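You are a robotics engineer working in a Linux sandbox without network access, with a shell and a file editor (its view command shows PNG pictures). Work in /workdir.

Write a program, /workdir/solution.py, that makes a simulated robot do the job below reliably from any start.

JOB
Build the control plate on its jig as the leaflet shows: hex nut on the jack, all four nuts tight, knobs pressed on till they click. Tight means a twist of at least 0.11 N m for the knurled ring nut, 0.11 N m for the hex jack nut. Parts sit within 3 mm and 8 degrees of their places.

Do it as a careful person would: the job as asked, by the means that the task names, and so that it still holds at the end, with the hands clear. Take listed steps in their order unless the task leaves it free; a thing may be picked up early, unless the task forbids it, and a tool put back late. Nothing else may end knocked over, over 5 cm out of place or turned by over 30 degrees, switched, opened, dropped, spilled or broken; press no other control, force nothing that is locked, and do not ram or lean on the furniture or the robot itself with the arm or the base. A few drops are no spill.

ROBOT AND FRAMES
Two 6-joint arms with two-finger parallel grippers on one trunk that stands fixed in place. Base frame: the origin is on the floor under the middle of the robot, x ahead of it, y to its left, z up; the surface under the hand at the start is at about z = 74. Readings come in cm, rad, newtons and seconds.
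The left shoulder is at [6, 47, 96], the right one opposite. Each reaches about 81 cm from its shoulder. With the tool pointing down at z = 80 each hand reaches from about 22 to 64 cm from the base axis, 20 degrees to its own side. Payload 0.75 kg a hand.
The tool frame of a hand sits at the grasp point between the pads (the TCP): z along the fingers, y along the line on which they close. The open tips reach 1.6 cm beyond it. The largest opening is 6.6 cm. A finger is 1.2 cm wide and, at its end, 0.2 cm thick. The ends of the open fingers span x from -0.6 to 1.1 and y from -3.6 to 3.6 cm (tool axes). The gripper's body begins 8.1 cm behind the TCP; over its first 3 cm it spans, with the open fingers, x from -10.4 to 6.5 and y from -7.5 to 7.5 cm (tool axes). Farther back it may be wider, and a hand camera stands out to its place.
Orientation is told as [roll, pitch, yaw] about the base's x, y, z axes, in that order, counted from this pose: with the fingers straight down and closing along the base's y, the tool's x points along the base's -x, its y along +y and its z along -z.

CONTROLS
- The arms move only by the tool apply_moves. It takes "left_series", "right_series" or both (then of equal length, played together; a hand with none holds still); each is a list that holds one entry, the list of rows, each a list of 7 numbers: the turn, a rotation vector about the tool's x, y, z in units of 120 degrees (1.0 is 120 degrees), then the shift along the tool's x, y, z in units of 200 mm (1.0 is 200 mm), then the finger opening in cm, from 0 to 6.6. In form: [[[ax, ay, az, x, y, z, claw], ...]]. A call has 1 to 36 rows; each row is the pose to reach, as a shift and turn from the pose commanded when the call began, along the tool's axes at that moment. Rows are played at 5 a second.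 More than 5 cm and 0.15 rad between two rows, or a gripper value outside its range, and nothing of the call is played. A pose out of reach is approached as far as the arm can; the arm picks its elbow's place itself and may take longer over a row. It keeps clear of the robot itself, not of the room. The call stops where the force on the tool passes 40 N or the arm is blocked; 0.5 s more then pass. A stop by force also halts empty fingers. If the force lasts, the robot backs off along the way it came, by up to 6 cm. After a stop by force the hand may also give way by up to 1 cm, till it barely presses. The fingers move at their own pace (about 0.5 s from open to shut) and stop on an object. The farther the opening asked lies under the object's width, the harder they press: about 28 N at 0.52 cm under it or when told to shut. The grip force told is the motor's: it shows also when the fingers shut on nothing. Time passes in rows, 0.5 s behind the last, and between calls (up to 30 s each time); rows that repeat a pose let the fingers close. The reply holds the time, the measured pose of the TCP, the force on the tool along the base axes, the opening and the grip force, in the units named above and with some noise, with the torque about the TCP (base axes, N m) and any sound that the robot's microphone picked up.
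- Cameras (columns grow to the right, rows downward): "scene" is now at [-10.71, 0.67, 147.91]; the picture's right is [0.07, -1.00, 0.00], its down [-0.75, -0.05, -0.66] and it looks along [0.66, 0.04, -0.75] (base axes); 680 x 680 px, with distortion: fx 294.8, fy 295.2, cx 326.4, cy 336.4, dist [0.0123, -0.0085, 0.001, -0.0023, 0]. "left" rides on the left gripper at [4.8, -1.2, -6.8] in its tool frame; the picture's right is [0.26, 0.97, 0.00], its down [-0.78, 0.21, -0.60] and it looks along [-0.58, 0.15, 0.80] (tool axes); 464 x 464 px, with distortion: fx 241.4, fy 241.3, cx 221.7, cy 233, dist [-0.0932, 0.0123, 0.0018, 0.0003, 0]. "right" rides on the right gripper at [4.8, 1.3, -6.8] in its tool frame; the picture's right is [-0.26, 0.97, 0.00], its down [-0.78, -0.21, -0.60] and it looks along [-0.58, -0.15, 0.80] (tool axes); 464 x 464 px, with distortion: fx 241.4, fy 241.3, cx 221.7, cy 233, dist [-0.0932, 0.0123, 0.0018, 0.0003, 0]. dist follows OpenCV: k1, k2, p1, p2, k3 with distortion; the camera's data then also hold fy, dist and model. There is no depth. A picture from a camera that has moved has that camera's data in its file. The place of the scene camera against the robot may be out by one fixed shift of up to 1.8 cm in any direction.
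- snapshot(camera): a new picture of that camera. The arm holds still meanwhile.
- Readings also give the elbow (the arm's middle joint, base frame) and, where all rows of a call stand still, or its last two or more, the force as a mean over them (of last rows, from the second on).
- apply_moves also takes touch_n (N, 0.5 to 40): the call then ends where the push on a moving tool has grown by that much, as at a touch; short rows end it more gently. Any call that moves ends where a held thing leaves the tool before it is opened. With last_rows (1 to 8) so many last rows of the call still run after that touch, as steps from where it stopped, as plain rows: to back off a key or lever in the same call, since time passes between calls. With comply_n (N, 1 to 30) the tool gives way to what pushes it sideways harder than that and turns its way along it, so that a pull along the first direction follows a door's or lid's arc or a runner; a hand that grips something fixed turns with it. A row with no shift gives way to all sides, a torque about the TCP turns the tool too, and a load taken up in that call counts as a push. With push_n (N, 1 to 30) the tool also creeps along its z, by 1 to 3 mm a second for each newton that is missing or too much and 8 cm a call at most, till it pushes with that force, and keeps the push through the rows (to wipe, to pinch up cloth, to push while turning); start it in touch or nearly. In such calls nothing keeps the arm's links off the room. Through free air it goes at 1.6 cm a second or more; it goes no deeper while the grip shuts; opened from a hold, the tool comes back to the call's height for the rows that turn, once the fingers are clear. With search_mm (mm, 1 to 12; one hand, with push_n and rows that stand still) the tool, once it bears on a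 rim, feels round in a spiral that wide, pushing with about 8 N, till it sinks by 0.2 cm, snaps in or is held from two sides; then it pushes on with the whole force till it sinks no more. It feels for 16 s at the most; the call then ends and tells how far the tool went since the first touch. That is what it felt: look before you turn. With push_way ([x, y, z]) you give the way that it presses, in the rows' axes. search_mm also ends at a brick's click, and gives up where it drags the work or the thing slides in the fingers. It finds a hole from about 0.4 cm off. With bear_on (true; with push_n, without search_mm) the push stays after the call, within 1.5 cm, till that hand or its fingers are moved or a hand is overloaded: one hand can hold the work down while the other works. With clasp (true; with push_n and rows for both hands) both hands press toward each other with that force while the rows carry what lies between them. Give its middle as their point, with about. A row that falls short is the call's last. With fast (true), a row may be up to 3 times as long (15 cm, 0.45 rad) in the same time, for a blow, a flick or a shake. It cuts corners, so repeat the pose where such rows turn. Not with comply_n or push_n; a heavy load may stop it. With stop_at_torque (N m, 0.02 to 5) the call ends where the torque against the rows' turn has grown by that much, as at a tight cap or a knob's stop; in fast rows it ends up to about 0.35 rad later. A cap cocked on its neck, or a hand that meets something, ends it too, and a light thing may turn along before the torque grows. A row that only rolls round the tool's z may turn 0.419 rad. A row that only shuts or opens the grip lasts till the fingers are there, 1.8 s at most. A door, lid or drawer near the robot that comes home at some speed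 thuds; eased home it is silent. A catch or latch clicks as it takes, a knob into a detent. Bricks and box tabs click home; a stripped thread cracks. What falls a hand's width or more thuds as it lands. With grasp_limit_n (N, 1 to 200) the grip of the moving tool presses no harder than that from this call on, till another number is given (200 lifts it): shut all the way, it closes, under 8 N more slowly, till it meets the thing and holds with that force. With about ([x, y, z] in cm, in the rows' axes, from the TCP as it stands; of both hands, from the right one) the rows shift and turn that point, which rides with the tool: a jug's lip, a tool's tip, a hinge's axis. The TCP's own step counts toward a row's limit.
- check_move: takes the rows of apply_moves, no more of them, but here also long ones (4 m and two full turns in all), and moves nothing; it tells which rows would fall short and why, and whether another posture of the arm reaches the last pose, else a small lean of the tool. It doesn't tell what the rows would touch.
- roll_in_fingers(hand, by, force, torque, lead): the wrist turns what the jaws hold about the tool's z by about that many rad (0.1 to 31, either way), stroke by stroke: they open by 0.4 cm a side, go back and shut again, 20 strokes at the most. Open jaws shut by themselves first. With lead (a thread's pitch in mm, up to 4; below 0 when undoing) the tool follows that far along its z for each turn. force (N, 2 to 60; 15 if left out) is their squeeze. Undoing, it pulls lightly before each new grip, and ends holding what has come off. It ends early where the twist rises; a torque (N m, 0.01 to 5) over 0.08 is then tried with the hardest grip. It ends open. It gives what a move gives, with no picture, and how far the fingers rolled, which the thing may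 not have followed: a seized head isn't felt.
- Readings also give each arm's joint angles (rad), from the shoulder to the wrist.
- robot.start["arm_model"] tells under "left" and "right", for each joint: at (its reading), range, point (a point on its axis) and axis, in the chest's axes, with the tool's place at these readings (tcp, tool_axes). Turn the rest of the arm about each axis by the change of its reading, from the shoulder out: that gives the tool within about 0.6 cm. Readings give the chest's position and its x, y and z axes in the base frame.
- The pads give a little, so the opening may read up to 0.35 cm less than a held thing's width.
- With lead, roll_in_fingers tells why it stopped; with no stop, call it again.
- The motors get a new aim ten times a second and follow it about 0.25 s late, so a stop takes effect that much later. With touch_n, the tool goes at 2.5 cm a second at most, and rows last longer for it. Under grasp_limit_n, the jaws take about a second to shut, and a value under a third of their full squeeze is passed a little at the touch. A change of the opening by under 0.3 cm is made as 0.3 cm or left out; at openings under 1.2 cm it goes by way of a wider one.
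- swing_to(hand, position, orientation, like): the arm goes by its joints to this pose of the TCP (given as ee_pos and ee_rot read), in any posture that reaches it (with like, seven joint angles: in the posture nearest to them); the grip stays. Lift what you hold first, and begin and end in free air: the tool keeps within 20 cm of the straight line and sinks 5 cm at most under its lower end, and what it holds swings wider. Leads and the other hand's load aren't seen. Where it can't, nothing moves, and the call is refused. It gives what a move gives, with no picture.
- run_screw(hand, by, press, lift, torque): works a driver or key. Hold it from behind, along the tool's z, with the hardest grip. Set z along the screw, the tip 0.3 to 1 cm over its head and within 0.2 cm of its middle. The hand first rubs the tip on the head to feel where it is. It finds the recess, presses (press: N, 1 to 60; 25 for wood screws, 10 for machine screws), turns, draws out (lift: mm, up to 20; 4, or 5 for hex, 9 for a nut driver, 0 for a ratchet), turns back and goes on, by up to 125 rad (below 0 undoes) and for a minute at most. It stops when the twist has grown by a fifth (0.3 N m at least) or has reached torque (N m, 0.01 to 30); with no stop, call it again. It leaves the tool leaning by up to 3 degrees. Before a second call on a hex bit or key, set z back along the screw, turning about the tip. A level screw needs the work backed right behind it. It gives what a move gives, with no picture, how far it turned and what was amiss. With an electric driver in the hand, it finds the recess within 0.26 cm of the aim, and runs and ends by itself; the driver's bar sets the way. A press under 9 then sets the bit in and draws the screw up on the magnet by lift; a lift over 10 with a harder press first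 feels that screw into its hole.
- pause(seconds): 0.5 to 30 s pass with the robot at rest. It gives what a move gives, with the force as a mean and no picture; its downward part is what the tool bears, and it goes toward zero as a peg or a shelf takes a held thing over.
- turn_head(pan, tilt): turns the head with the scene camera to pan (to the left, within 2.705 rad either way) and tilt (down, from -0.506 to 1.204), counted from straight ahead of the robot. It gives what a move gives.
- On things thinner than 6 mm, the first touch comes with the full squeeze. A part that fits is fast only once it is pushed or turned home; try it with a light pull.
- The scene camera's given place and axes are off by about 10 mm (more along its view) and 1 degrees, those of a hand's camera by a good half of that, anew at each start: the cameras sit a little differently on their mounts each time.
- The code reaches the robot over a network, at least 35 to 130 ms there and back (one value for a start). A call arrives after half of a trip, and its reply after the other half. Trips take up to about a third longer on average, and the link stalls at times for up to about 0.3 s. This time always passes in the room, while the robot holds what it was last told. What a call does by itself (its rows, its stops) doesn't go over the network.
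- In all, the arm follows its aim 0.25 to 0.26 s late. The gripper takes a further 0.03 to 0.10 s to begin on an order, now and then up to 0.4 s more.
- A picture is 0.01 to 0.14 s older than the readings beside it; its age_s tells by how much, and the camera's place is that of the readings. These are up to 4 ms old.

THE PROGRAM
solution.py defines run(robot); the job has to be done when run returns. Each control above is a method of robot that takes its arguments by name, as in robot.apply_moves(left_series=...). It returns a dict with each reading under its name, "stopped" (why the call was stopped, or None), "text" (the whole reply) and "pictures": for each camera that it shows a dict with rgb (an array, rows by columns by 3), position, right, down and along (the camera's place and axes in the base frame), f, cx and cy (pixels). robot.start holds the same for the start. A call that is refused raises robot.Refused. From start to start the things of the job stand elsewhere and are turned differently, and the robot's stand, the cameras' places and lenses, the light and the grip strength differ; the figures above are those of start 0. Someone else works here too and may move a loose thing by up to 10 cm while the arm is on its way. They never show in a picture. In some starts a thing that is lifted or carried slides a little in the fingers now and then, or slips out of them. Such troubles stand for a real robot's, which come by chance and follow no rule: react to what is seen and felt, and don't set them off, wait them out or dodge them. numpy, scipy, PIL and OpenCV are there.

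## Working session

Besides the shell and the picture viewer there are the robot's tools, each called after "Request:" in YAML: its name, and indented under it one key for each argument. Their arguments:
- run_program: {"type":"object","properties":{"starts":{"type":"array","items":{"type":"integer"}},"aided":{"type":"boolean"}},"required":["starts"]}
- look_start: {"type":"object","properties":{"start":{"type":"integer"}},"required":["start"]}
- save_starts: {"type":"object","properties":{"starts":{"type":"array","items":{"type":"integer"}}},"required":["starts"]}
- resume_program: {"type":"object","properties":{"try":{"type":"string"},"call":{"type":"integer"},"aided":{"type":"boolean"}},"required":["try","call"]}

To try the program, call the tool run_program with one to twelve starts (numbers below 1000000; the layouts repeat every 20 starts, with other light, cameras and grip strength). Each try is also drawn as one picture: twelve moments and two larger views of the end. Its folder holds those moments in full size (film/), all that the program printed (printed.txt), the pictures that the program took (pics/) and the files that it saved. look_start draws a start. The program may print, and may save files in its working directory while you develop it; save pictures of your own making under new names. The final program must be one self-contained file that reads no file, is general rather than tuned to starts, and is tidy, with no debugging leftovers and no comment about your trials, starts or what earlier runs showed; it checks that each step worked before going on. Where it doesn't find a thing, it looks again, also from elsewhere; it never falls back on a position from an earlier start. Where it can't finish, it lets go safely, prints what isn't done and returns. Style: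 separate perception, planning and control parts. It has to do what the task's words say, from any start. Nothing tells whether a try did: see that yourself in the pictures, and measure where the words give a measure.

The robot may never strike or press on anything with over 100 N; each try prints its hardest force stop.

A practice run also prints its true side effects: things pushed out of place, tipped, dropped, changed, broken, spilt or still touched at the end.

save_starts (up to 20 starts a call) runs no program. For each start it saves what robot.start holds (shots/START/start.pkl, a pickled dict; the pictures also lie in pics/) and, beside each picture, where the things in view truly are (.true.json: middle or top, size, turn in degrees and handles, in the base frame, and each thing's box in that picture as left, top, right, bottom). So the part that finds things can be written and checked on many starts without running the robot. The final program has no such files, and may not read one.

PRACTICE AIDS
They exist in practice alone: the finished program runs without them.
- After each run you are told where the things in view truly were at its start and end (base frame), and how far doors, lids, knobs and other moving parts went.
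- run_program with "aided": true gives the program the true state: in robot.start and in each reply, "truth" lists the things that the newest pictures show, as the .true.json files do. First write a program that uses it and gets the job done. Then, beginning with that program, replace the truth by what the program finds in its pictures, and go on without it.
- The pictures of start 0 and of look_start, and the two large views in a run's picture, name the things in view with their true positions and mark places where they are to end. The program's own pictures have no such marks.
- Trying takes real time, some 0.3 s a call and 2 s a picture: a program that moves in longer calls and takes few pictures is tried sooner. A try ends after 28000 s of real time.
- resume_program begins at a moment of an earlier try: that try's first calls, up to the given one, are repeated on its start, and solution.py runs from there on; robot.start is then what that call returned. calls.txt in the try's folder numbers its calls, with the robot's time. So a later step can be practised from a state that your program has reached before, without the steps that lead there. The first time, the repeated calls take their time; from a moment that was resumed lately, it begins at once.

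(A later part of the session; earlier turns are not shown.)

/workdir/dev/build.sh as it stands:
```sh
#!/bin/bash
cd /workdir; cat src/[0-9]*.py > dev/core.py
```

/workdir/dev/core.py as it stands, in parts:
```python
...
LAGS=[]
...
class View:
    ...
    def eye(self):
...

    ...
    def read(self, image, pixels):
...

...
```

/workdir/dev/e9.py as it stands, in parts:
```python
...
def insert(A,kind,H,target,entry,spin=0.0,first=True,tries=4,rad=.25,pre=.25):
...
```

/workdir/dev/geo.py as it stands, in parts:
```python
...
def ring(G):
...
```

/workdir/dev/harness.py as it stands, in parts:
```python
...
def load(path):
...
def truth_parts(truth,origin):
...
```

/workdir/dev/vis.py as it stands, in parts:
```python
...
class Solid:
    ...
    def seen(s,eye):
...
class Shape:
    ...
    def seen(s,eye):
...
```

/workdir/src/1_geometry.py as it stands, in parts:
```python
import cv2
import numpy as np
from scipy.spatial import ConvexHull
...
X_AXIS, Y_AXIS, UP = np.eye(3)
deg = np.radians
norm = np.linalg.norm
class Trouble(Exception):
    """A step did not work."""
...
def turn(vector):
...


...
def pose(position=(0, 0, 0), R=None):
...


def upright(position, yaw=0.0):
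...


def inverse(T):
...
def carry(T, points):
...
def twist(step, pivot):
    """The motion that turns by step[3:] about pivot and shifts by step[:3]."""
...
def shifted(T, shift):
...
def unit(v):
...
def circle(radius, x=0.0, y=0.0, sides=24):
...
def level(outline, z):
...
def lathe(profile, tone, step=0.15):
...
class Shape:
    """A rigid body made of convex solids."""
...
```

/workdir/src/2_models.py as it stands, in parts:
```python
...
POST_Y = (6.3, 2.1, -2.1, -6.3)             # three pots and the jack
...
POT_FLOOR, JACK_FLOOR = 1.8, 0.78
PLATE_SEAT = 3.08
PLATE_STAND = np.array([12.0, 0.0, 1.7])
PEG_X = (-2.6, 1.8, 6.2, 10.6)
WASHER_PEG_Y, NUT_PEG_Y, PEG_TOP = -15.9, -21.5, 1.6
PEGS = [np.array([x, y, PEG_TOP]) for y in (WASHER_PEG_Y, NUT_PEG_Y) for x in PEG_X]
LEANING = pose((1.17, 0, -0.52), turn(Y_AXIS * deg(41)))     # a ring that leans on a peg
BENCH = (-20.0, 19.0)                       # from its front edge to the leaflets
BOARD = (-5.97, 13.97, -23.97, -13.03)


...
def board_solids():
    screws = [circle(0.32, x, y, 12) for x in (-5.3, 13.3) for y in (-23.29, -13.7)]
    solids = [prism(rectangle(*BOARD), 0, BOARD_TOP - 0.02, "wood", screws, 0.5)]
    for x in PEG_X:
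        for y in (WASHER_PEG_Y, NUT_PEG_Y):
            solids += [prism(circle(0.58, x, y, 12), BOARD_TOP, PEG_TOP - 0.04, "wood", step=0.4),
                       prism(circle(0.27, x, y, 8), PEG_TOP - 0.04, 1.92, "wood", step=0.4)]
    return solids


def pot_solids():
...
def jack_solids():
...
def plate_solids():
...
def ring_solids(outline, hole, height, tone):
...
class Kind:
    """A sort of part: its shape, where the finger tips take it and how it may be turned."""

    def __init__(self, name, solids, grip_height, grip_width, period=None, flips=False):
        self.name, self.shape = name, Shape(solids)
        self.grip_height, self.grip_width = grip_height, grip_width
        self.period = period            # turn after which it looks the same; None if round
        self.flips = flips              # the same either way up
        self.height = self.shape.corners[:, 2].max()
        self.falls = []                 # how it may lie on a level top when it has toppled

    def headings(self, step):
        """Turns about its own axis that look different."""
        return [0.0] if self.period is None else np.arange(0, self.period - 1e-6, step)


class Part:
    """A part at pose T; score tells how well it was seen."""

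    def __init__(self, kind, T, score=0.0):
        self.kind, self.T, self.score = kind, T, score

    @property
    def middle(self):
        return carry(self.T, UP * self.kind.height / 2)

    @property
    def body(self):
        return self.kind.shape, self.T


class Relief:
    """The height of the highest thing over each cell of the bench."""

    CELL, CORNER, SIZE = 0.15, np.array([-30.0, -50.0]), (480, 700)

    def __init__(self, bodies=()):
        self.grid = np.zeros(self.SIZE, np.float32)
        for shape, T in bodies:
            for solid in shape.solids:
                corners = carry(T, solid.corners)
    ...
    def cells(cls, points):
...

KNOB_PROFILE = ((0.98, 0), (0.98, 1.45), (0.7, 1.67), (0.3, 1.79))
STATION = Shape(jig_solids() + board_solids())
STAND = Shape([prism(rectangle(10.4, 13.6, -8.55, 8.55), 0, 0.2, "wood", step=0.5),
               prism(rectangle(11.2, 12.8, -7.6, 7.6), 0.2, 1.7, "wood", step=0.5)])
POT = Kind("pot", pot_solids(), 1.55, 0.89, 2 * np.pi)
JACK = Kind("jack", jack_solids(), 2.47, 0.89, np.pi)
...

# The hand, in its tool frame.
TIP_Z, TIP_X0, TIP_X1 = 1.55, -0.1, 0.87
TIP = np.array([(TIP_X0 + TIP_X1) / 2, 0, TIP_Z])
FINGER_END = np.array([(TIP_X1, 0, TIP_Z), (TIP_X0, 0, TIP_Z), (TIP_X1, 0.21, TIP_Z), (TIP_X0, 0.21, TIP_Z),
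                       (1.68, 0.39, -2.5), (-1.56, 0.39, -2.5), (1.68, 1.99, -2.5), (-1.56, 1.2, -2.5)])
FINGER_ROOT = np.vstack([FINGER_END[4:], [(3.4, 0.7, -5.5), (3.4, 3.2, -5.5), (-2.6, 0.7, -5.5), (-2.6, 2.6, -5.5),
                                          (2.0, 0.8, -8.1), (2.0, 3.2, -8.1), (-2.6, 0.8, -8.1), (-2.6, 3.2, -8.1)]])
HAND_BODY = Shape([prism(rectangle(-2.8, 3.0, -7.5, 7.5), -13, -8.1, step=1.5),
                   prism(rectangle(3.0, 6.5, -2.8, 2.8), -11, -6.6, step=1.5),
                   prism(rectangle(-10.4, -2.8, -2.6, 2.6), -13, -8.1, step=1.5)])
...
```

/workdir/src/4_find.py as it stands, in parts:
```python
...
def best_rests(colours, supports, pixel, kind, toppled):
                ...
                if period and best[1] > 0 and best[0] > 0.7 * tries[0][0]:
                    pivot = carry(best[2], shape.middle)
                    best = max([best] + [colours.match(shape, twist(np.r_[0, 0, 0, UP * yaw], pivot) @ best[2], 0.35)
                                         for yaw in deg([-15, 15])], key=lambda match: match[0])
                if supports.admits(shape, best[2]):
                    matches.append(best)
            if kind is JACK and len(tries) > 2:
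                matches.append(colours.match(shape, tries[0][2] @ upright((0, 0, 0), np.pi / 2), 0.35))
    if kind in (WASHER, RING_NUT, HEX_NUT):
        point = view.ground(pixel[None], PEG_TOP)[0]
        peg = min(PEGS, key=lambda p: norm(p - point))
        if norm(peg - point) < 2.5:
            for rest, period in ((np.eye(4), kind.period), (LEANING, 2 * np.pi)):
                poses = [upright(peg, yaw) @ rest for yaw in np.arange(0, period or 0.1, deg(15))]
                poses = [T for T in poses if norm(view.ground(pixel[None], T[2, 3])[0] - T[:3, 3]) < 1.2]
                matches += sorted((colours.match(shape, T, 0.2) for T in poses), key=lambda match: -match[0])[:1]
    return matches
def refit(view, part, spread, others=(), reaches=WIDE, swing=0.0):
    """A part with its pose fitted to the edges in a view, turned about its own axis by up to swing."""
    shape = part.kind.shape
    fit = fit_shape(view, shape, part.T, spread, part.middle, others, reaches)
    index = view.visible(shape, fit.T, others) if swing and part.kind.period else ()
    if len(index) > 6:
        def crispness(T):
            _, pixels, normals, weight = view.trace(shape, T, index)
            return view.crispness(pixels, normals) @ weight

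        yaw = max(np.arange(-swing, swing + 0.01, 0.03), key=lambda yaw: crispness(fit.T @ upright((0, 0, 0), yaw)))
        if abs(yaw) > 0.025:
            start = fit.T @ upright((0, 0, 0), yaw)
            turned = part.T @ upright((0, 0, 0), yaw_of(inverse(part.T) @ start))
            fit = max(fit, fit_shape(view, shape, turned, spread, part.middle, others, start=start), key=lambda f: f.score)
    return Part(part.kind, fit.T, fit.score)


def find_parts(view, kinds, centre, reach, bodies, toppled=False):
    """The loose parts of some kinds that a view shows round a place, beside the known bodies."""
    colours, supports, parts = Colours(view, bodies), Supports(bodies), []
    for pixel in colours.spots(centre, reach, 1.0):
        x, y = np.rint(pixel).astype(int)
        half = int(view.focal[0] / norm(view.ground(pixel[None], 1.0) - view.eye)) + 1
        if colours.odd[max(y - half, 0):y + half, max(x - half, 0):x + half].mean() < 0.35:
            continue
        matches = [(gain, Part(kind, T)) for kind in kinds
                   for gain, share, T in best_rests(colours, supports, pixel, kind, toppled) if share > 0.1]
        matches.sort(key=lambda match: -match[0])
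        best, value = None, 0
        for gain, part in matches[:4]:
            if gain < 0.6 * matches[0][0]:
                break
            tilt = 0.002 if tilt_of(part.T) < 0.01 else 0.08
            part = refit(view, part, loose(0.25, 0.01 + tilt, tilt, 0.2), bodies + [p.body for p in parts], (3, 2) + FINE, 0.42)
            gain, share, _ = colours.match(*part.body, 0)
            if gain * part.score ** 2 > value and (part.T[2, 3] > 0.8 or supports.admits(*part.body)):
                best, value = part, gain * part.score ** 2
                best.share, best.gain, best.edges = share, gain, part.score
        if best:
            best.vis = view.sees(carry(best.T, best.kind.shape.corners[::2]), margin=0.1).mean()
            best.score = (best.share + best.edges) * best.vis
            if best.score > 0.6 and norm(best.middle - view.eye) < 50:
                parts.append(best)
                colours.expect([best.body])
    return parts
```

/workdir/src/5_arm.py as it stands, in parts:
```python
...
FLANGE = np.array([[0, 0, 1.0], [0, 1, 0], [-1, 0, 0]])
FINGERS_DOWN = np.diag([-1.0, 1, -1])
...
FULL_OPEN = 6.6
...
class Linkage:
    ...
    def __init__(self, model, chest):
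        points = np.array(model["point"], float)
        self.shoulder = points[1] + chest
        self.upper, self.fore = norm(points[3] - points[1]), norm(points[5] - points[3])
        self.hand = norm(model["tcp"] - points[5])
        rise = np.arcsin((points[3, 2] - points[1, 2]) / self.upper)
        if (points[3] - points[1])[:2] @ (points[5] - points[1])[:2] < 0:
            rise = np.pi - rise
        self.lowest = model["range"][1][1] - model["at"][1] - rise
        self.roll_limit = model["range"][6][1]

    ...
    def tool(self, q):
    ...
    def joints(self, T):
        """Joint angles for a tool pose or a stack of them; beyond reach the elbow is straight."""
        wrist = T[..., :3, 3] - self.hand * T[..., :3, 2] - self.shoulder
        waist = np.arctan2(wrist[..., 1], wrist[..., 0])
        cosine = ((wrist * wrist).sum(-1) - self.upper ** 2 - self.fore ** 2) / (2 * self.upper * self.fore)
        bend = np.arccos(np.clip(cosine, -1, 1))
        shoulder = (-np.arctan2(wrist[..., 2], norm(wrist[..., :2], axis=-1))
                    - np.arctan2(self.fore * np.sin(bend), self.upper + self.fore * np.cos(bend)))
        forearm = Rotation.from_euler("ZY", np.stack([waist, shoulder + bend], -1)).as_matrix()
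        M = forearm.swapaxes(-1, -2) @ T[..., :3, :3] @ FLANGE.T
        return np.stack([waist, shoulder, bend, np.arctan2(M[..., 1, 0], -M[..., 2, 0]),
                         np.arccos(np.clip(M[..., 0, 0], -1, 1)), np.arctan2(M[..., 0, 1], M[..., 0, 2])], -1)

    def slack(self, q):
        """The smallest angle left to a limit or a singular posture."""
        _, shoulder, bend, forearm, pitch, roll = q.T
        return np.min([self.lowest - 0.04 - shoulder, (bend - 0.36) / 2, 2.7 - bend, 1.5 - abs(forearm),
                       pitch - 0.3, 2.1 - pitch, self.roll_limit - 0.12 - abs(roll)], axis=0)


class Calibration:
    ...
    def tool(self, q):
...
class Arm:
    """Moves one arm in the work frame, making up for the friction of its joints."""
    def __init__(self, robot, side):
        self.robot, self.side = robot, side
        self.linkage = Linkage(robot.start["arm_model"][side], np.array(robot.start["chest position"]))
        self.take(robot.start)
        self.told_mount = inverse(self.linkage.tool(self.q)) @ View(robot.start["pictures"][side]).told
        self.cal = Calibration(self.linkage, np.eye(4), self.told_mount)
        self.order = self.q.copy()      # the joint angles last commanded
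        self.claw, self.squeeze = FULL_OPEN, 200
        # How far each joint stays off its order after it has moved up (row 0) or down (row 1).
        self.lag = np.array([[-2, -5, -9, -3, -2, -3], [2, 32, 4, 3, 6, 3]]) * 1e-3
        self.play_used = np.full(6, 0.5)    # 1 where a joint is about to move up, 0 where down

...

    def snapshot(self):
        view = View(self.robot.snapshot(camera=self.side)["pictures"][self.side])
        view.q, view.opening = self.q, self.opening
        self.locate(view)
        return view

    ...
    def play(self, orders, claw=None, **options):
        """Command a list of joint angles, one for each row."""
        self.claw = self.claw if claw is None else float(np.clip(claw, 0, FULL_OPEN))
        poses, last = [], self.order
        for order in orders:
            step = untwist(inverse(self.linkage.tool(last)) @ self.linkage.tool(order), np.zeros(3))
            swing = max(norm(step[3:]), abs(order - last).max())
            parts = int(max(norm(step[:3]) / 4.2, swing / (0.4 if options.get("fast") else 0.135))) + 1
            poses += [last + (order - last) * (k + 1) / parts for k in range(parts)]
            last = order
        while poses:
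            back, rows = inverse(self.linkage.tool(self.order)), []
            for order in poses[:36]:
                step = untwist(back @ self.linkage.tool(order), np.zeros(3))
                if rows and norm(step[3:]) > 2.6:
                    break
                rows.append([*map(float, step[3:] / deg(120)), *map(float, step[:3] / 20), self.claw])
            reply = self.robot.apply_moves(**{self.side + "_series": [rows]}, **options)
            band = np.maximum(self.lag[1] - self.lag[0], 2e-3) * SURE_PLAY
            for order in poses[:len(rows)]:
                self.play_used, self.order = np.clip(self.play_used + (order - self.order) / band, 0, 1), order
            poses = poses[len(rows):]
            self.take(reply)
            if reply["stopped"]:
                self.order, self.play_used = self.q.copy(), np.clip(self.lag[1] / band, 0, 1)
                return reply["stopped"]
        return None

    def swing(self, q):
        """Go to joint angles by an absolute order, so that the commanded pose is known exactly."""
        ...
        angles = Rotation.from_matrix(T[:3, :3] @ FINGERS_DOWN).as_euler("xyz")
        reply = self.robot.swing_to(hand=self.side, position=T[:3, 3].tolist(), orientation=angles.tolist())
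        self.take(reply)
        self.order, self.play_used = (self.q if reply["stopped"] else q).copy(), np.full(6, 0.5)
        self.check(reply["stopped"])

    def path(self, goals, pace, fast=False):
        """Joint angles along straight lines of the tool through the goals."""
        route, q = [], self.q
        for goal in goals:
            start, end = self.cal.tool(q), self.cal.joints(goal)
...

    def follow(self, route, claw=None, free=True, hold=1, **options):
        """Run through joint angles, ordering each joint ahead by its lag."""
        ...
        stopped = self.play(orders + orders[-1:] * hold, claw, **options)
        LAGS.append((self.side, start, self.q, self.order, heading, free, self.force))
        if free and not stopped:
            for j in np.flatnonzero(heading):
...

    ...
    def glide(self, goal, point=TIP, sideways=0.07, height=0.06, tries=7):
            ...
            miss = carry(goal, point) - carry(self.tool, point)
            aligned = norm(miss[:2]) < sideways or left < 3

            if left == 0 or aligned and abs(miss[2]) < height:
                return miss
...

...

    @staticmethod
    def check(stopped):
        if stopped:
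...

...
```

```bash
cd /workdir; python3 - <<'E'
import re
p='src/2_models.py'; s=open(p).read()
s=s.replace('''BENCH = (-20.0, 19.0)                       # from its front edge to the leaflets
''','''BENCH = (-20.0, 19.0)                       # from its front edge to the leaflets
LEAFLET_FOOT, LEAFLET_SLANT = 18.0, 0.65
''')
s=s.replace('''PLATE_SEAT = 3.08
''','''PLATE_SEAT, WASHER_SEAT, NUT_SEAT, KNOB_SEAT = 3.08, 3.28, 3.43, 4.03
BUSHING_TOP, SHAFT_TOP, PIN_TOP = 3.88, 4.98, 1.92
''')
s=s.replace("PEG_TOP - 0.04, 1.92,","PEG_TOP - 0.04, PIN_TOP,")
s=s.replace('''    def __init__(self, name, solids, grip_height, grip_width, period=None, flips=False):
        self.name, self.shape = name, Shape(solids)
        self.grip_height, self.grip_width = grip_height, grip_width
        self.period = period            # turn after which it looks the same; None if round
        self.flips = flips              # the same either way up
        self.height = self.shape.corners[:, 2].max()
        self.falls = []                 # how it may lie on a level top when it has toppled

    def headings(self, step):
        """Turns about its own axis that look different."""
        return [0.0] if self.period is None else np.arange(0, self.period - 1e-6, step)
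''','''    def __init__(self, name, solids, grip_width, grip_height, leeway, easy_lean, period=None):
        self.name, self.shape = name, Shape(solids)
        self.grip_width, self.grip_height = grip_width, grip_height
        self.leeway = leeway            # how much higher the tips may take it, or let it go
        self.easy_lean = deg(easy_lean)
        self.period = period            # turn after which it looks the same; None if round
        self.height = self.shape.corners[:, 2].max()
        self.falls = []                 # how it may lie on a level top when it has toppled
''')
s=s.replace('''    """A part at pose T; score tells how well it was seen."""

    def __init__(self, kind, T, score=0.0):
        self.kind, self.T, self.score = kind, T, score
''','''    """A part at pose T; score tells how well it was seen, and from how far."""

    def __init__(self, kind, T, score=0.0, distance=0.0):
        self.kind, self.T, self.score, self.distance = kind, T, score, distance
''')
a=s.index('POT = Kind('); b=s.index('# The hand, in')
s=s[:a]+'''POT = Kind("pot", pot_solids(), 0.89, 1.48, 0.1, 16, 2 * np.pi)
JACK = Kind("jack", jack_solids(), 0.89, 2.4, 0.1, 16, np.pi)
PLATE = Kind("plate", plate_solids(), 3.6, -0.2, 0.3, 30, np.pi)
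WASHER = Kind("washer", ring_solids(circle(0.89, sides=32), 0.48, 0.15, "brass"), 1.78, -0.15, 0.23, 20)
RING_NUT = Kind("ring nut", ring_solids(circle(0.83, sides=32), 0.45, 0.4, "black"), 1.66, -0.05, 0.2, 22)
HEX_NUT = Kind("hex nut", ring_solids(circle(0.866, sides=6), 0.46, 0.4, "steel"), 1.6, -0.05, 0.2, 22, np.pi / 3)
KNOB = Kind("knob", [lathe(((0.98, 0), (0.98, 1.45), (0.7, 1.67), (0.3, 1.79)), "cream")], 1.96, 0.35, 0.5, 20)
RINGS, TALL_PARTS = (WASHER, RING_NUT, HEX_NUT), (POT, JACK, KNOB)

'''+s[b:]
s=s.replace("KNOB_PROFILE = ((0.98, 0), (0.98, 1.45), (0.7, 1.67), (0.3, 1.79))\n","")
open(p,'w').write(s)

p='src/4_find.py'; s=open(p).read()
s=s.replace("if kind in (WASHER, RING_NUT, HEX_NUT):","if kind in RINGS:")
s=s.replace("return Part(part.kind, fit.T, fit.score)","return Part(part.kind, fit.T, fit.score, norm(fit.T[:3, 3] - view.eye))")
s=s.replace("if best.score > 0.6 and norm(best.middle - view.eye) < 50:","if best.score > 0.6 and best.edges > (0.53 if best.kind is KNOB else 0.47):")
open(p,'w').write(s)

p='src/5_arm.py'; s=open(p).read()
s=s.replace("self.lag = np.array([[-2, -5, -9, -3, -2, -3], [2, 32, 4, 3, 6, 3]]) * 1e-3","self.lag = np.array([[-2, 4, -4, -3, -3, -5], [2, 45, 9, 3, 6, 5]]) * 1e-3")
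s=s.replace('''        self.order = self.q.copy()      # the joint angles last commanded
''','''        self.order = self.q.copy()      # the joint angles last commanded
        self.in_step = False            # whether that order is known exactly
''')
s=s.replace('''    def snapshot(self):
''','''    @property
    def tip(self):
        return carry(self.tool, TIP)

    @property
    def shoulder(self):
        return carry(self.cal.base, self.linkage.shoulder)

    def wrist(self, T):
        return T[:3, 3] - self.linkage.hand * T[:3, 2]

    def beyond_reach(self, T):
        """The level way by which the wrist lies too far out for a tool pose, zero if it does not."""
        out = self.wrist(T) - self.shoulder
        return unit(out * [1, 1, 0]) * max(0, norm(out[:2]) - np.sqrt(self.linkage.reach ** 2 - out[2] ** 2))

    def snapshot(self):
''')
s=s.replace('''        rise = np.arcsin(''','''        self.reach = np.sqrt(self.upper ** 2 + self.fore ** 2 + 2 * self.upper * self.fore * np.cos(0.39))
        rise = np.arcsin(''')
s=s.replace("_, shoulder, bend, forearm, pitch, roll = q.T","_, shoulder, bend, forearm, pitch, roll = np.moveaxis(q, -1, 0)")
s=s.replace('''        forearm = Rotation.from_euler("ZY", np.stack([waist, shoulder + bend], -1)).as_matrix()
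        M = forearm.swapaxes(-1, -2) @ T[..., :3, :3] @ FLANGE.T
''','''        forearm = Rotation.from_euler("ZY", np.c_[waist.ravel(), (shoulder + bend).ravel()]).as_matrix()
        M = forearm.reshape(waist.shape + (3, 3)).swapaxes(-1, -2) @ T[..., :3, :3] @ FLANGE.T
''')
s=s.replace('''                self.order, self.play_used = self.q.copy(), np.clip(self.lag[1] / band, 0, 1)
''','''                self.order, self.play_used, self.in_step = self.q.copy(), np.clip(self.lag[1] / band, 0, 1), False
''')
s=s.replace('''        self.order, self.play_used = (self.q if reply["stopped"] else q).copy(), np.full(6, 0.5)
        self.check(reply["stopped"])
''','''        self.in_step = not reply["stopped"]
        self.order, self.play_used = (q if self.in_step else self.q).copy(), np.full(6, 0.5)
        self.check(reply["stopped"])
''')
s=s.replace('''        reply = self.robot.swing_to(hand=self.side, position=T[:3, 3].tolist(), orientation=angles.tolist())
''','''        reply = self.robot.swing_to(hand=self.side, position=T[:3, 3].tolist(), orientation=angles.tolist())
''')
a=s.index('    def follow('); b=s.index('        LAGS.append')
s=s[:a]+'''    def orders(self, route):
        """The orders for a route, each joint ahead by its lag, and the way that each joint moves last."""
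        at, order, heading, orders = self.q, self.order, np.zeros(6), []
        for q in route:
            moves = abs(q - at) > 6e-4
            heading = np.where(moves, np.sign(q - at), heading)
            order = np.where(moves, q - np.where(heading > 0, *self.lag), order)
            at = np.where(moves, q, at)
            orders.append(order)
        return orders, heading

    def follow(self, route, claw=None, free=True, **options):
        """Run through joint angles; in free air, learn the joints' lags."""
        start, (orders, heading) = self.q, self.orders(route)
        stopped = self.play(orders + orders[-1:], claw, **options)
'''+s[b:]
s=s.replace("        LAGS.append((self.side, start, self.q, self.order, heading, free, self.force))\n","")
s=s.replace("if free and not stopped:","if free and self.in_step:")
s=s.replace('''    @staticmethod
    def check(stopped):''','''    def circling(self, pivot, angles):
        """A route that turns the tool about an upright axis with the shoulder and the elbow at rest."""
        start, route = self.tool, []
        for angle in angles:
            T = twist(np.r_[0, 0, 0, UP * angle], pivot) @ start
            wrist = self.wrist(self.cal.tool(np.r_[self.cal.joints(T)[0], self.q[1:]]))
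            R = turn(np.cross(unit(pivot - self.wrist(T)), unit(pivot - wrist))) @ T[:3, :3]
            route.append(self.cal.joints(pose(wrist + self.linkage.hand * R[:, 2], R)))
        return route

    @staticmethod
    def check(stopped):''')
s=s.replace('''            aligned = norm(miss[:2]) < sideways or left < 3

''','''            aligned = norm(miss[:2]) < sideways or left < 3
''')
open(p,'w').write(s)
E
cat > src/7_plan.py <<'E'


# ============================================================ planning

LEANS = deg([0] + [way * lean for lean in (3, 6, 9, 12, 16, 20, 25, 30, 35, 40, 45) for way in (-1, 1)])
RELAY_COST = 1.5
SPREAD_TO_TAKE = 1.6                        # how much wider than a part the fingers come down
UNSEEN_HEIGHT = 3.3                         # no loose thing is taller


def hold(height, yaw, lean, tilt=0.0, width=0.0, offset=0.0):
    """The tool's pose in the frame of a part that it holds, the low corner of the higher tip at a height."""
    frame = turn(UP * yaw) @ turn(X_AXIS * tilt)
    R = frame @ turn(Y_AXIS * lean) @ FINGERS_DOWN
    inset = min(0.22, 1.5 * abs(lean))
    rise = (TIP_X1 - TIP[0] - inset) * abs(np.sin(lean)) - width / 2 * abs(np.tan(tilt))
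    return pose(UP * height + frame @ (offset, 0, rise) - R @ (TIP - X_AXIS * np.sign(lean) * inset), R)


@functools.cache
def grasps(kind):
    """Ways to hold a kind of part, by turn about its axis and by variant, and what speaks against each variant."""
    yaws, variants = deg(np.arange(0, 360, 60 if kind is HEX_NUT else 10)), [(lean, 0, 0) for lean in LEANS]
    if kind is PLATE:
        yaws = deg([90, 270])
        variants = list(itertools.product(LEANS, deg([0, -4, 4, -8, 8, -12, 12]), np.arange(-6, 7) * 1.05))
    table = [[hold(kind.grip_height, yaw, lean, tilt, kind.grip_width, offset) for lean, tilt, offset in variants]
             for yaw in yaws]
    return np.array(table), np.array([(offset / 5) ** 2 / 2 for _, _, offset in variants])


def hand_points(*openings):
    """Points on the outside of the hand, in its tool frame."""
    tip, root = FINGER_END[:4], FINGER_END[4:]
    rings = [tip + (root - tip) * share for share in (0, 0.12, 0.26, 0.42, 0.6, 0.8, 1)]
    finger = np.vstack([np.vstack([ring[:2], np.linspace(ring[2], ring[3], 4)]) for ring in rings] + [FINGER_ROOT[4:8]])
    fingers = [(finger + Y_AXIS * opening / 2) * [1, side, 1] for opening in openings for side in (1, -1)]
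    return np.vstack(fingers + [HAND_BODY.corners])


class Obstacles:
    """What the hand has to keep clear of."""

    def __init__(self, bodies):
        self.relief = Relief(bodies)
        self.near, self.wide = (cv2.dilate(self.relief.grid, cv2.getStructuringElement(cv2.MORPH_ELLIPSE, (size, size)))
                                for size in (3, 11))

    @staticmethod
    def heights(points, grid):
        """How high points lie over a relief and over the leaflets."""
        return points[..., 2] - np.maximum(grid[Relief.cells(points)], (points[..., 0] - LEAFLET_FOOT) / LEAFLET_SLANT)

    def clearance(self, points):
        """How far points lie over all that is known and over any loose thing that is not."""
        return min(self.heights(points, self.wide).min(), points[..., 2].min() - UNSEEN_HEIGHT)

    def free(self, point, radius):
        disc = np.vstack([level(circle(r, sides=16), 0) for r in np.arange(0.3, radius, 0.6)])
        return not self.wide[Relief.cells(point + disc)].any()


def spread_over(tools, points):
    return points @ tools[..., :3, :3].swapaxes(-1, -2) + tools[..., None, :3, 3]


def rate_poses(arm, obstacles, kind, tools):
    """For tool poses that take or leave a part: what speaks against each, and how far it has to be raised."""
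    cost, lift = np.full(tools.shape[:-2], np.inf), np.zeros(tools.shape[:-2])
    joints = arm.cal.joints(tools)
    slack = np.minimum(arm.linkage.slack(joints), arm.slack(shifted(tools, UP * 2.5)))
    lean, tilt = np.arccos(np.clip(-tools[..., 2, 2], -1, 1)), abs(tools[..., 2, 1])
    good = (slack > 0) & (lean < deg(52)) & (tilt < 0.24)
    if good.any():
        points = spread_over(tools[good], hand_points(kind.grip_width + 0.6, kind.grip_width + SPREAD_TO_TAKE))
        lift[good] = np.maximum(-obstacles.heights(points, obstacles.near).min(-1), 0)
        crowding = np.clip(-obstacles.heights(points, obstacles.wide) - lift[good, None], 0, 0.5).mean(-1)
        cost[good] = 12 * crowding
    cost += ((lean / kind.easy_lean) ** 2 + (tilt / 0.16) ** 2 + (lift / kind.leeway) ** 2) / 2
    cost += 0.3 * np.clip(1 - slack / 0.04, 0, 1) + 0.06 * (joints[..., 5] / 2) ** 4
    return np.where(lift > kind.leeway, np.inf, cost), lift


def pairings(first, second):
    """For each turn of a part between two places: the least cost of a grasp that suits both, and its index."""
    total = np.array([first + np.roll(second, -steps, 0) for steps in range(len(first))]).reshape(len(first), -1)
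    return total.min(1), total.argmin(1)


def same_looks(kind, count):
    """The steps out of count to a full turn after which a kind of part looks the same."""
    return range(0, count, 1 if kind.period is None else max(1, round(kind.period * count / (2 * np.pi))))


def waysides(arms, obstacles, kind):
    """Free places where a part can be set down, those best reached by both arms first."""
    def remoteness(point):
        return max(norm((point - arm.shoulder)[:2]) for arm in arms)

    places = []
    grid = [np.array([x, y, 0.0]) for x in np.arange(BENCH[0] + 5, -5, 2.5) for y in np.arange(-12, 21, 2.5)]
    for point in sorted(grid, key=remoteness):
        if len(places) < 3 and all(norm(point - p) > 4 for p in places) and obstacles.free(point, 3.5):
            places.append(point)
    if kind in RINGS:
        around = level(circle(0.78, sides=8), 0)
        pegs = [peg for peg in PEGS if obstacles.relief.at(peg + around).max() < PEG_TOP - 0.3]
        places += sorted(pegs, key=remoteness)[:2]
    return [pose(point) for point in places if kind is not PLATE]


Carry = collections.namedtuple("Carry", "cost arm part grasp target direct")


def plan_carry(arms, obstacles, part, goal, relay=True):
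    """The best way to take a part to its goal, or else to a wayside from which it can be taken there."""
    kind = part.kind
    table, drawback = grasps(kind)
    count, plans = len(table), []

    def rate(arm, T):
        return rate_poses(arm, obstacles, kind, T @ table)

    def add(cost, arm, index, target, direct):
        grasp = table.reshape(-1, 4, 4)[index]
        raised = inverse(part.T) @ shifted(part.T @ grasp, UP * takes[arm][1].flat[index])
        plans.append(Carry(cost, arm, part, raised, target, direct))

    takes = {arm: rate(arm, part.T) for arm in arms}
    leaves = {}
    for arm in arms:
        cost = rate(arm, goal)[0]
        leaves[arm] = np.min([np.roll(cost, -steps, 0) for steps in same_looks(kind, count)], axis=0)
        total = takes[arm][0] + leaves[arm] + drawback
        add(total.min(), arm, total.argmin(), goal, True)
    if relay and min(plan.cost for plan in plans) > RELAY_COST:
        for place in waysides(arms, obstacles, kind):
            there = {arm: rate(arm, place)[0] for arm in arms}
            onward = np.min([pairings(leaves[arm], there[arm])[0] for arm in arms], axis=0)
            for arm in arms:
                cost, index = pairings(takes[arm][0], there[arm])
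                steps = (cost + onward).argmin()
                target = place @ upright((0, 0, 0), 2 * np.pi * steps / count)
                add(RELAY_COST + cost[steps] + onward[steps], arm, index[steps], target, False)
    return min(plans, key=lambda plan: plan.cost)


def plan_setting(arm, obstacles, kind, grip, target, any_turn=False):
    """Turn a target so that a part with pose grip in the hand is best set down there: cost, pose, gap left."""
    period = deg(10) if any_turn or kind.period is None or kind is HEX_NUT else kind.period
    targets = np.array([target @ upright((0, 0, 0), yaw) for yaw in np.arange(0, 2 * np.pi - 1e-6, period)])
    tools = targets @ inverse(grip)
    cost, lift = rate_poses(arm, obstacles, kind, tools)
    return cost.min(), targets[cost.argmin()], lift[cost.argmin()]


def plan_look(arm, obstacles, target, distance, roll=0.0, lean=0.0, tilt=0.0):
    """A tool pose that points at a place from a distance, leaning no more than it has to."""
    out = np.asarray(target) - arm.shoulder
    heading = turn(UP * np.arctan2(out[1], out[0])) @ turn(X_AXIS * tilt)
    for back in (0, 3, 6, 10, 15):
        for lean in np.arange(lean, deg(50), deg(3)):
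            R = heading @ turn(-Y_AXIS * lean) @ turn(UP * roll) @ FINGERS_DOWN
            T = pose(target - R @ (TIP + UP * (distance + back)), R)
            if arm.slack(T) > 0.03 and obstacles.clearance(carry(T, hand_points(FULL_OPEN))) > 1:
                return T
        lean = 0.0
    raise Trouble("no place to look from")


def plan_way(arm, obstacles, goal, points):
    """Tool poses that lead up, across and down to a goal with the given points of the tool frame clear."""
    def aloft(T, z):
        T = shifted(T, UP * max(0, z - carry(T, TIP)[2]))
        return shifted(T, -arm.beyond_reach(T))

    z = min(arm.tip[2], carry(goal, TIP)[2])
    for _ in range(8):
        way = [aloft(arm.tool, z), aloft(goal, z)]
        across = arm.path(way[1:], 1.0, True, arm.cal.joints(way[0]))
        tools = np.array([arm.cal.tool(q) for q in across[::2]] + way)
        short = 1.0 - obstacles.clearance(spread_over(tools, points))
        if short < 0:
            break
        z += short + 0.2
    return [way[0], way[0], way[1], way[1], goal]


def plan_stroke(arm, point, height):
    """The grip from which a nut at a point is turned furthest clockwise, and by how much."""
    def needed_lean():
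        for lean in deg(np.arange(0, 40, 0.5)):
            if not arm.beyond_reach(shifted(place @ hold(height, 0, -lean), UP * 0.5)).any():
                return lean
        raise Trouble("the nut is out of reach")

    out = point - arm.shoulder
    place = upright(point * [1, 1, 0], np.arctan2(out[1], out[0]))
    lean = needed_lean()
    if lean < deg(3):
        return place @ pose(UP * height, turn(-Y_AXIS * lean)) @ hold(0, 2.6, 0) @ pose(X_AXIS * 0.15), 5.2
    half = np.arccos(np.sin(lean) / np.sin(lean + deg(4.5)))
    return place @ hold(height, half, -lean - deg(4.5)), 2 * half
E
python3 - <<'E'
p='/workdir/src/5_arm.py'; s=open(p).read()
s=s.replace('''    def path(self, goals, pace, fast=False):
        """Joint angles along straight lines of the tool through the goals."""
        route, q = [], self.q
''','''    def path(self, goals, pace, fast=False, q=None):
        """Joint angles along straight lines of the tool through the goals."""
        route, q = [], self.q if q is None else q
''')
open(p,'w').write(s)
p='/workdir/src/1_geometry.py'; s=open(p).read()
s=s.replace("import cv2\n","import collections\nimport functools\nimport itertools\n\nimport cv2\n",1)
open(p,'w').write(s)
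E
dev/build.sh; cat > dev/t12.py <<'E'
import sys,pickle,json,time
sys.path.insert(0,'/workdir/dev')
from harness import *
class R: pass
def setup(s):
    r=R(); r.start=pickle.load(open(f'/workdir/shots/{s}/start.pkl','rb')); th={}
    for cam in('scene','left','right'):
        for t in json.load(open(f'/workdir/shots/{s}/pics/000_{cam}.true.json'))['things']: th[(t['name'],tuple(np.round(t['centre'],1)))]=t
    th=list(th.values()); origin=np.array([t['centre'] for t in th if t['name']=='bare control plate'][0])-[12,0,0]; origin[2]=74
    arms=[Arm(r,k) for k in('left','right')]
    for a in arms: a.cal.base=pose(-origin)
    return arms,[Part(k,T) for k,T in truth_parts(th,origin)],origin
if __name__=='__main__':
  for s in map(int,sys.argv[1:]):
    arms,P,o=setup(s); built=[]; line=[]; t=time.time()
    P=[p for p in P if p.kind in TALL_PARTS]+[Part(PLATE,pose(PLATE_STAND))]+[Part(WASHER,pose(PEGS[i]+([0,-1.8,-1.1] if i%2 else 0))) for i in range(4)]+[Part(RING_NUT if i<7 else HEX_NUT,pose(PEGS[i])) for i in range(4,8)]
    steps=[(POT,y,1.8) for y in POST_Y[:3]]+[(JACK,POST_Y[3],.78),(PLATE,0,3.08)]+[(WASHER,y,3.28) for y in POST_Y]+[(RING_NUT if y>-5 else HEX_NUT,y,3.75) for y in POST_Y]+[(KNOB,y,4.2) for y in POST_Y[:3]]
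    for kind,y,z in steps:
        goal=pose((0,y,z)); C=[p for p in P if p.kind is kind]
        if not C: line.append(kind.name[0]+'?'); continue
        ob=lambda p:Obstacles([(STATION,np.eye(4)),(STAND,np.eye(4))]+[q.body for q in P+built if q is not p])
        c=min((plan_carry(arms,ob(p),p,goal) for p in C),key=lambda c:c.cost); txt=kind.name[:2]+':'
        for leg in range(3):
            T=c.part.T@c.grasp; txt+=f"{c.arm.side[0].upper()}{np.degrees(np.arccos(-T[2,2])):.0f}"
            if kind is PLATE: txt+=f"/t{np.degrees(T[2,1]):.0f}/y{carry(T,TIP)[1]:.1f}"
            if c.direct or not np.isfinite(c.cost): break
            txt+='p' if c.target[2,3]>1 else '>'; c.part.T=c.target; c=plan_carry(arms,ob(c.part),c.part,goal)
        line.append(txt+f'({c.cost:.1f})'); P.remove(c.part); built.append(Part(kind,goal))
    arcs=[]
    for y in POST_Y:
        arcs.append(round(max(plan_stroke(a,np.array([0,y,0.]),3.55)[1] for a in arms if norm((a.shoulder-[0,y,0])[:2])<70),1))
    print(s,o[:2],' '.join(line),np.array(arcs),f'{time.time()-t:.0f}s')
E
OMP_NUM_THREADS=1 python3 dev/t12.py $(seq 0 19)
```

```text
0 [40. 10.] po:L0(0.0) po:L0(0.0) po:L0(0.0) ja:L0(0.0) pl:L3/t0/y-0.1(0.0) wa:L9(0.5) wa:L20(1.5) wa:R16(1.1) wa:R9(0.6) ri:L20(1.2) ri:R0>L0(0.0) ri:R16(0.8) he:R9(0.2) kn:L0(0.0) kn:L0(0.0) kn:L0(0.0) [5.2 5.2 5.2 5.2] 5s
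1 [45. -5.] po:L6(0.1) po:R0(0.0) po:L9>R0(0.0) ja:L0>R0(0.0) pl:R16/t4/y-4.0(1.0) wa:R12(0.6) wa:R3(0.3) wa:R0(0.4) wa:R0(0.4) ri:R12(0.3) ri:R3(0.0) ri:R0(0.0) he:R0(0.0) kn:L6(0.1) kn:L16(0.6) kn:R20(1.1) [2.2 5.2 5.2 5.2] 3s
2 [50. -5.] po:L12(0.8) po:R12(0.6) po:L0>R3(0.0) ja:L0>R0(0.0) pl:R31/t8/y-6.1(3.0) wa:R20(1.3) wa:R12(0.6) wa:R3(0.4) wa:R3(0.5) ri:R20(0.8) ri:R12(0.3) ri:R3(0.0) he:R0(0.0) kn:L16(0.6) kn:R20(1.2) kn:L30(2.7) [1.5 1.6 5.2 5.2] 3s
3 [45.  0.] po:L0(0.0) po:L3(0.1) po:L12(0.6) ja:R6(0.3) pl:R25/t4/y-6.1(1.9) wa:R20(1.4) wa:R12(0.6) wa:R3(0.4) wa:R0(0.4) ri:R20(1.0) ri:R12(0.3) ri:R3(0.0) he:R0(0.0) kn:L0(0.0) kn:L3(0.0) kn:L16(0.9) [5.2 5.2 5.2 5.2] 3s
4 [ 50. -10.] po:R9(0.5) po:L6>R0(0.0) po:L25>R0(0.0) ja:L0>R0(0.0) pl:R25/t4/y-5.1(1.8) wa:R9(0.5) wa:R3(0.3) wa:R0(0.4) wa:R0(0.4) ri:R9(0.3) ri:R3(0.0) ri:R0(0.0) he:R0(0.0) kn:L25(1.6) kn:L0>R3(0.0) kn:L30>R0(0.0) [1.7 5.2 5.2 5.2] 4s
5 [ 40. -10.] po:R0(0.0) po:L16(1.2) po:R20(1.6) ja:R0(0.0) pl:R3/t0/y0.1(0.0) wa:R0(0.2) wa:R0(0.2) wa:R0(0.4) wa:R0(0.4) ri:R0(0.0) ri:R0(0.0) ri:R0(0.0) he:R0(0.0) kn:R0(0.0) kn:R0(0.0) kn:L0>R0(0.0) [5.2 5.2 5.2 5.2] 5s
6 [45. 10.] po:L0(0.0) po:L0(0.0) po:L0(0.0) ja:L0(0.0) pl:L16/t0/y1.9(0.4) wa:L16(0.9) wa:R0>L0(0.4) wa:R25(1.8) wa:R16(1.2) ri:R0>L0(0.0) ri:R0>L0(0.0) ri:R25(1.3) he:R16(0.5) kn:L0(0.0) kn:L0(0.0) kn:L0(0.0) [5.2 5.2 5.2 5.2] 8s
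7 [40.  5.] po:L0(0.0) po:L0(0.0) po:L0(0.0) ja:R12(0.6) pl:L12/t0/y0.8(0.2) wa:L20(1.3) wa:R16(0.9) wa:R6(0.5) wa:R0(0.4) ri:R25(1.3) ri:R16(0.6) ri:R6(0.1) he:R0(0.0) kn:L0(0.0) kn:L0(0.0) kn:R6(0.1) [5.2 5.2 5.2 5.2] 5s
8 [45.  0.] po:L0(0.0) po:L3(0.1) po:L12(0.7) ja:R3(0.0) pl:R25/t4/y-6.1(1.9) wa:R20(1.4) wa:R12(0.6) wa:R3(0.4) wa:R0(0.4) ri:R20(1.1) ri:R12(0.3) ri:R3(0.0) he:R0(0.0) kn:L0(0.0) kn:L3(0.1) kn:L12(0.4) [5.2 5.2 5.2 5.2] 3s
9 [45.  5.] po:L0(0.0) po:L0(0.0) po:L0(0.0) ja:L30(3.6) pl:L16/t-4/y4.0(1.1) wa:R0>L0(0.4) wa:R20(1.8) wa:R12(1.0) wa:R9(0.6) ri:R0>L0(0.0) ri:R25(1.3) ri:R16(0.6) he:R6(0.1) kn:L0(0.0) kn:L0(0.0) kn:L3(0.0) [5.2 5.2 5.2 2.2] 7s
10 [45. 10.] po:L0(0.0) po:L0(0.0) po:L6(0.3) ja:L0(0.0) pl:L16/t0/y1.9(0.4) wa:L16(0.9) wa:R0>L0(0.4) wa:R25(1.8) wa:R16(1.2) ri:R0>L0(0.0) ri:R0>L0(0.0) ri:R25(1.3) he:R16(0.5) kn:L0(0.0) kn:L0(0.0) kn:L0(0.0) [5.2 5.2 5.2 5.2] 5s
11 [ 40. -10.] po:R0(0.0) po:R0(0.0) po:R6(0.3) ja:R0(0.0) pl:R3/t0/y0.1(0.0) wa:R0(0.2) wa:R0(0.2) wa:R0(0.4) wa:R0(0.4) ri:R0(0.0) ri:R0(0.0) ri:R0(0.0) he:R0(0.0) kn:L9(0.2) kn:L16(0.9) kn:L0>R0(0.0) [5.2 5.2 5.2 5.2] 3s
12 [40.  0.] po:L0(0.0) po:L0(0.0) po:R0(0.0) ja:L12(0.8) pl:R20/t0/y-2.9(0.7) wa:R12(0.8) wa:R6(0.3) wa:R0(0.4) wa:R0(0.4) ri:R16(0.6) ri:R6(0.1) ri:R0(0.0) he:R0(0.0) kn:L0(0.0) kn:L0(0.0) kn:R0(0.0) [5.2 5.2 5.2 5.2] 2s
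13 [40.  5.] po:L0(0.0) po:L0(0.0) po:L0(0.0) ja:R0(0.0) pl:L12/t0/y0.8(0.2) wa:L20(1.3) wa:R16(0.9) wa:R6(0.5) wa:R0(0.4) ri:R25(1.3) ri:R16(0.6) ri:R6(0.1) he:R0(0.0) kn:L0(0.0) kn:L0(0.0) kn:L0(0.0) [5.2 5.2 5.2 5.2] 3s
14 [40.  0.] po:L0(0.0) po:L0(0.0) po:L6(0.1) ja:L12(0.8) pl:L20/t0/y2.9(0.7) wa:R12(0.8) wa:R6(0.3) wa:R0(0.4) wa:R0(0.4) ri:R16(0.6) ri:R6(0.1) ri:R0(0.0) he:R0(0.0) kn:L0(0.0) kn:L0(0.0) kn:L6(0.2) [5.2 5.2 5.2 5.2] 2s
15 [ 40. -10.] po:R0(0.0) po:R0(0.0) po:R0(0.0) ja:L0>R0(0.0) pl:R3/t0/y0.1(0.0) wa:R0(0.2) wa:R0(0.2) wa:R0(0.4) wa:R0(0.4) ri:R0(0.0) ri:R0(0.0) ri:R0(0.0) he:R0(0.0) kn:R0(0.0) kn:R0(0.0) kn:R20(1.3) [5.2 5.2 5.2 5.2] 3s
16 [40. 10.] po:L0(0.0) po:L0(0.0) po:L0(0.0) ja:L6(0.1) pl:L3/t0/y-0.1(0.0) wa:L9(0.5) wa:L20(1.5) wa:R16(1.0) wa:R9(0.6) ri:L20(1.2) ri:R0>L0(0.0) ri:R16(0.7) he:R9(0.2) kn:L0(0.0) kn:L0(0.0) kn:L0(0.0) [5.2 5.2 5.2 5.2] 7s
17 [45.  5.] po:L0(0.0) po:L0(0.0) po:L0(0.0) ja:L9(0.5) pl:L16/t-4/y4.0(1.1) wa:R0>L0(0.4) wa:R25(1.8) wa:R12(1.0) wa:R9(0.6) ri:R0>L0(0.0) ri:R25(1.3) ri:R16(0.6) he:R6(0.1) kn:L0(0.0) kn:L0(0.0) kn:L3(0.0) [5.2 5.2 5.2 2.2] 5s
18 [45. -5.] po:L6(0.1) po:R0(0.0) po:L0>R0(0.0) ja:L6>R0(0.0) pl:R16/t4/y-4.0(1.0) wa:R12(0.6) wa:R3(0.3) wa:R0(0.4) wa:R0(0.4) ri:R12(0.3) ri:R3(0.0) ri:R0(0.0) he:R0(0.0) kn:L6(0.1) kn:L16(0.6) kn:L0>R0(0.0) [2.2 5.2 5.2 5.2] 3s
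19 [45. -5.] po:L6(0.1) po:L12(0.8) po:L0>R0(0.0) ja:L0>R0(0.0) pl:R16/t4/y-4.0(1.0) wa:R12(0.6) wa:R3(0.3) wa:R0(0.4) wa:R0(0.4) ri:R12(0.3) ri:R3(0.0) ri:R0(0.0) he:R0(0.0) kn:L6(0.1) kn:R3(0.0) kn:L0>R0(0.0) [2.2 5.2 5.2 5.2] 3s
```

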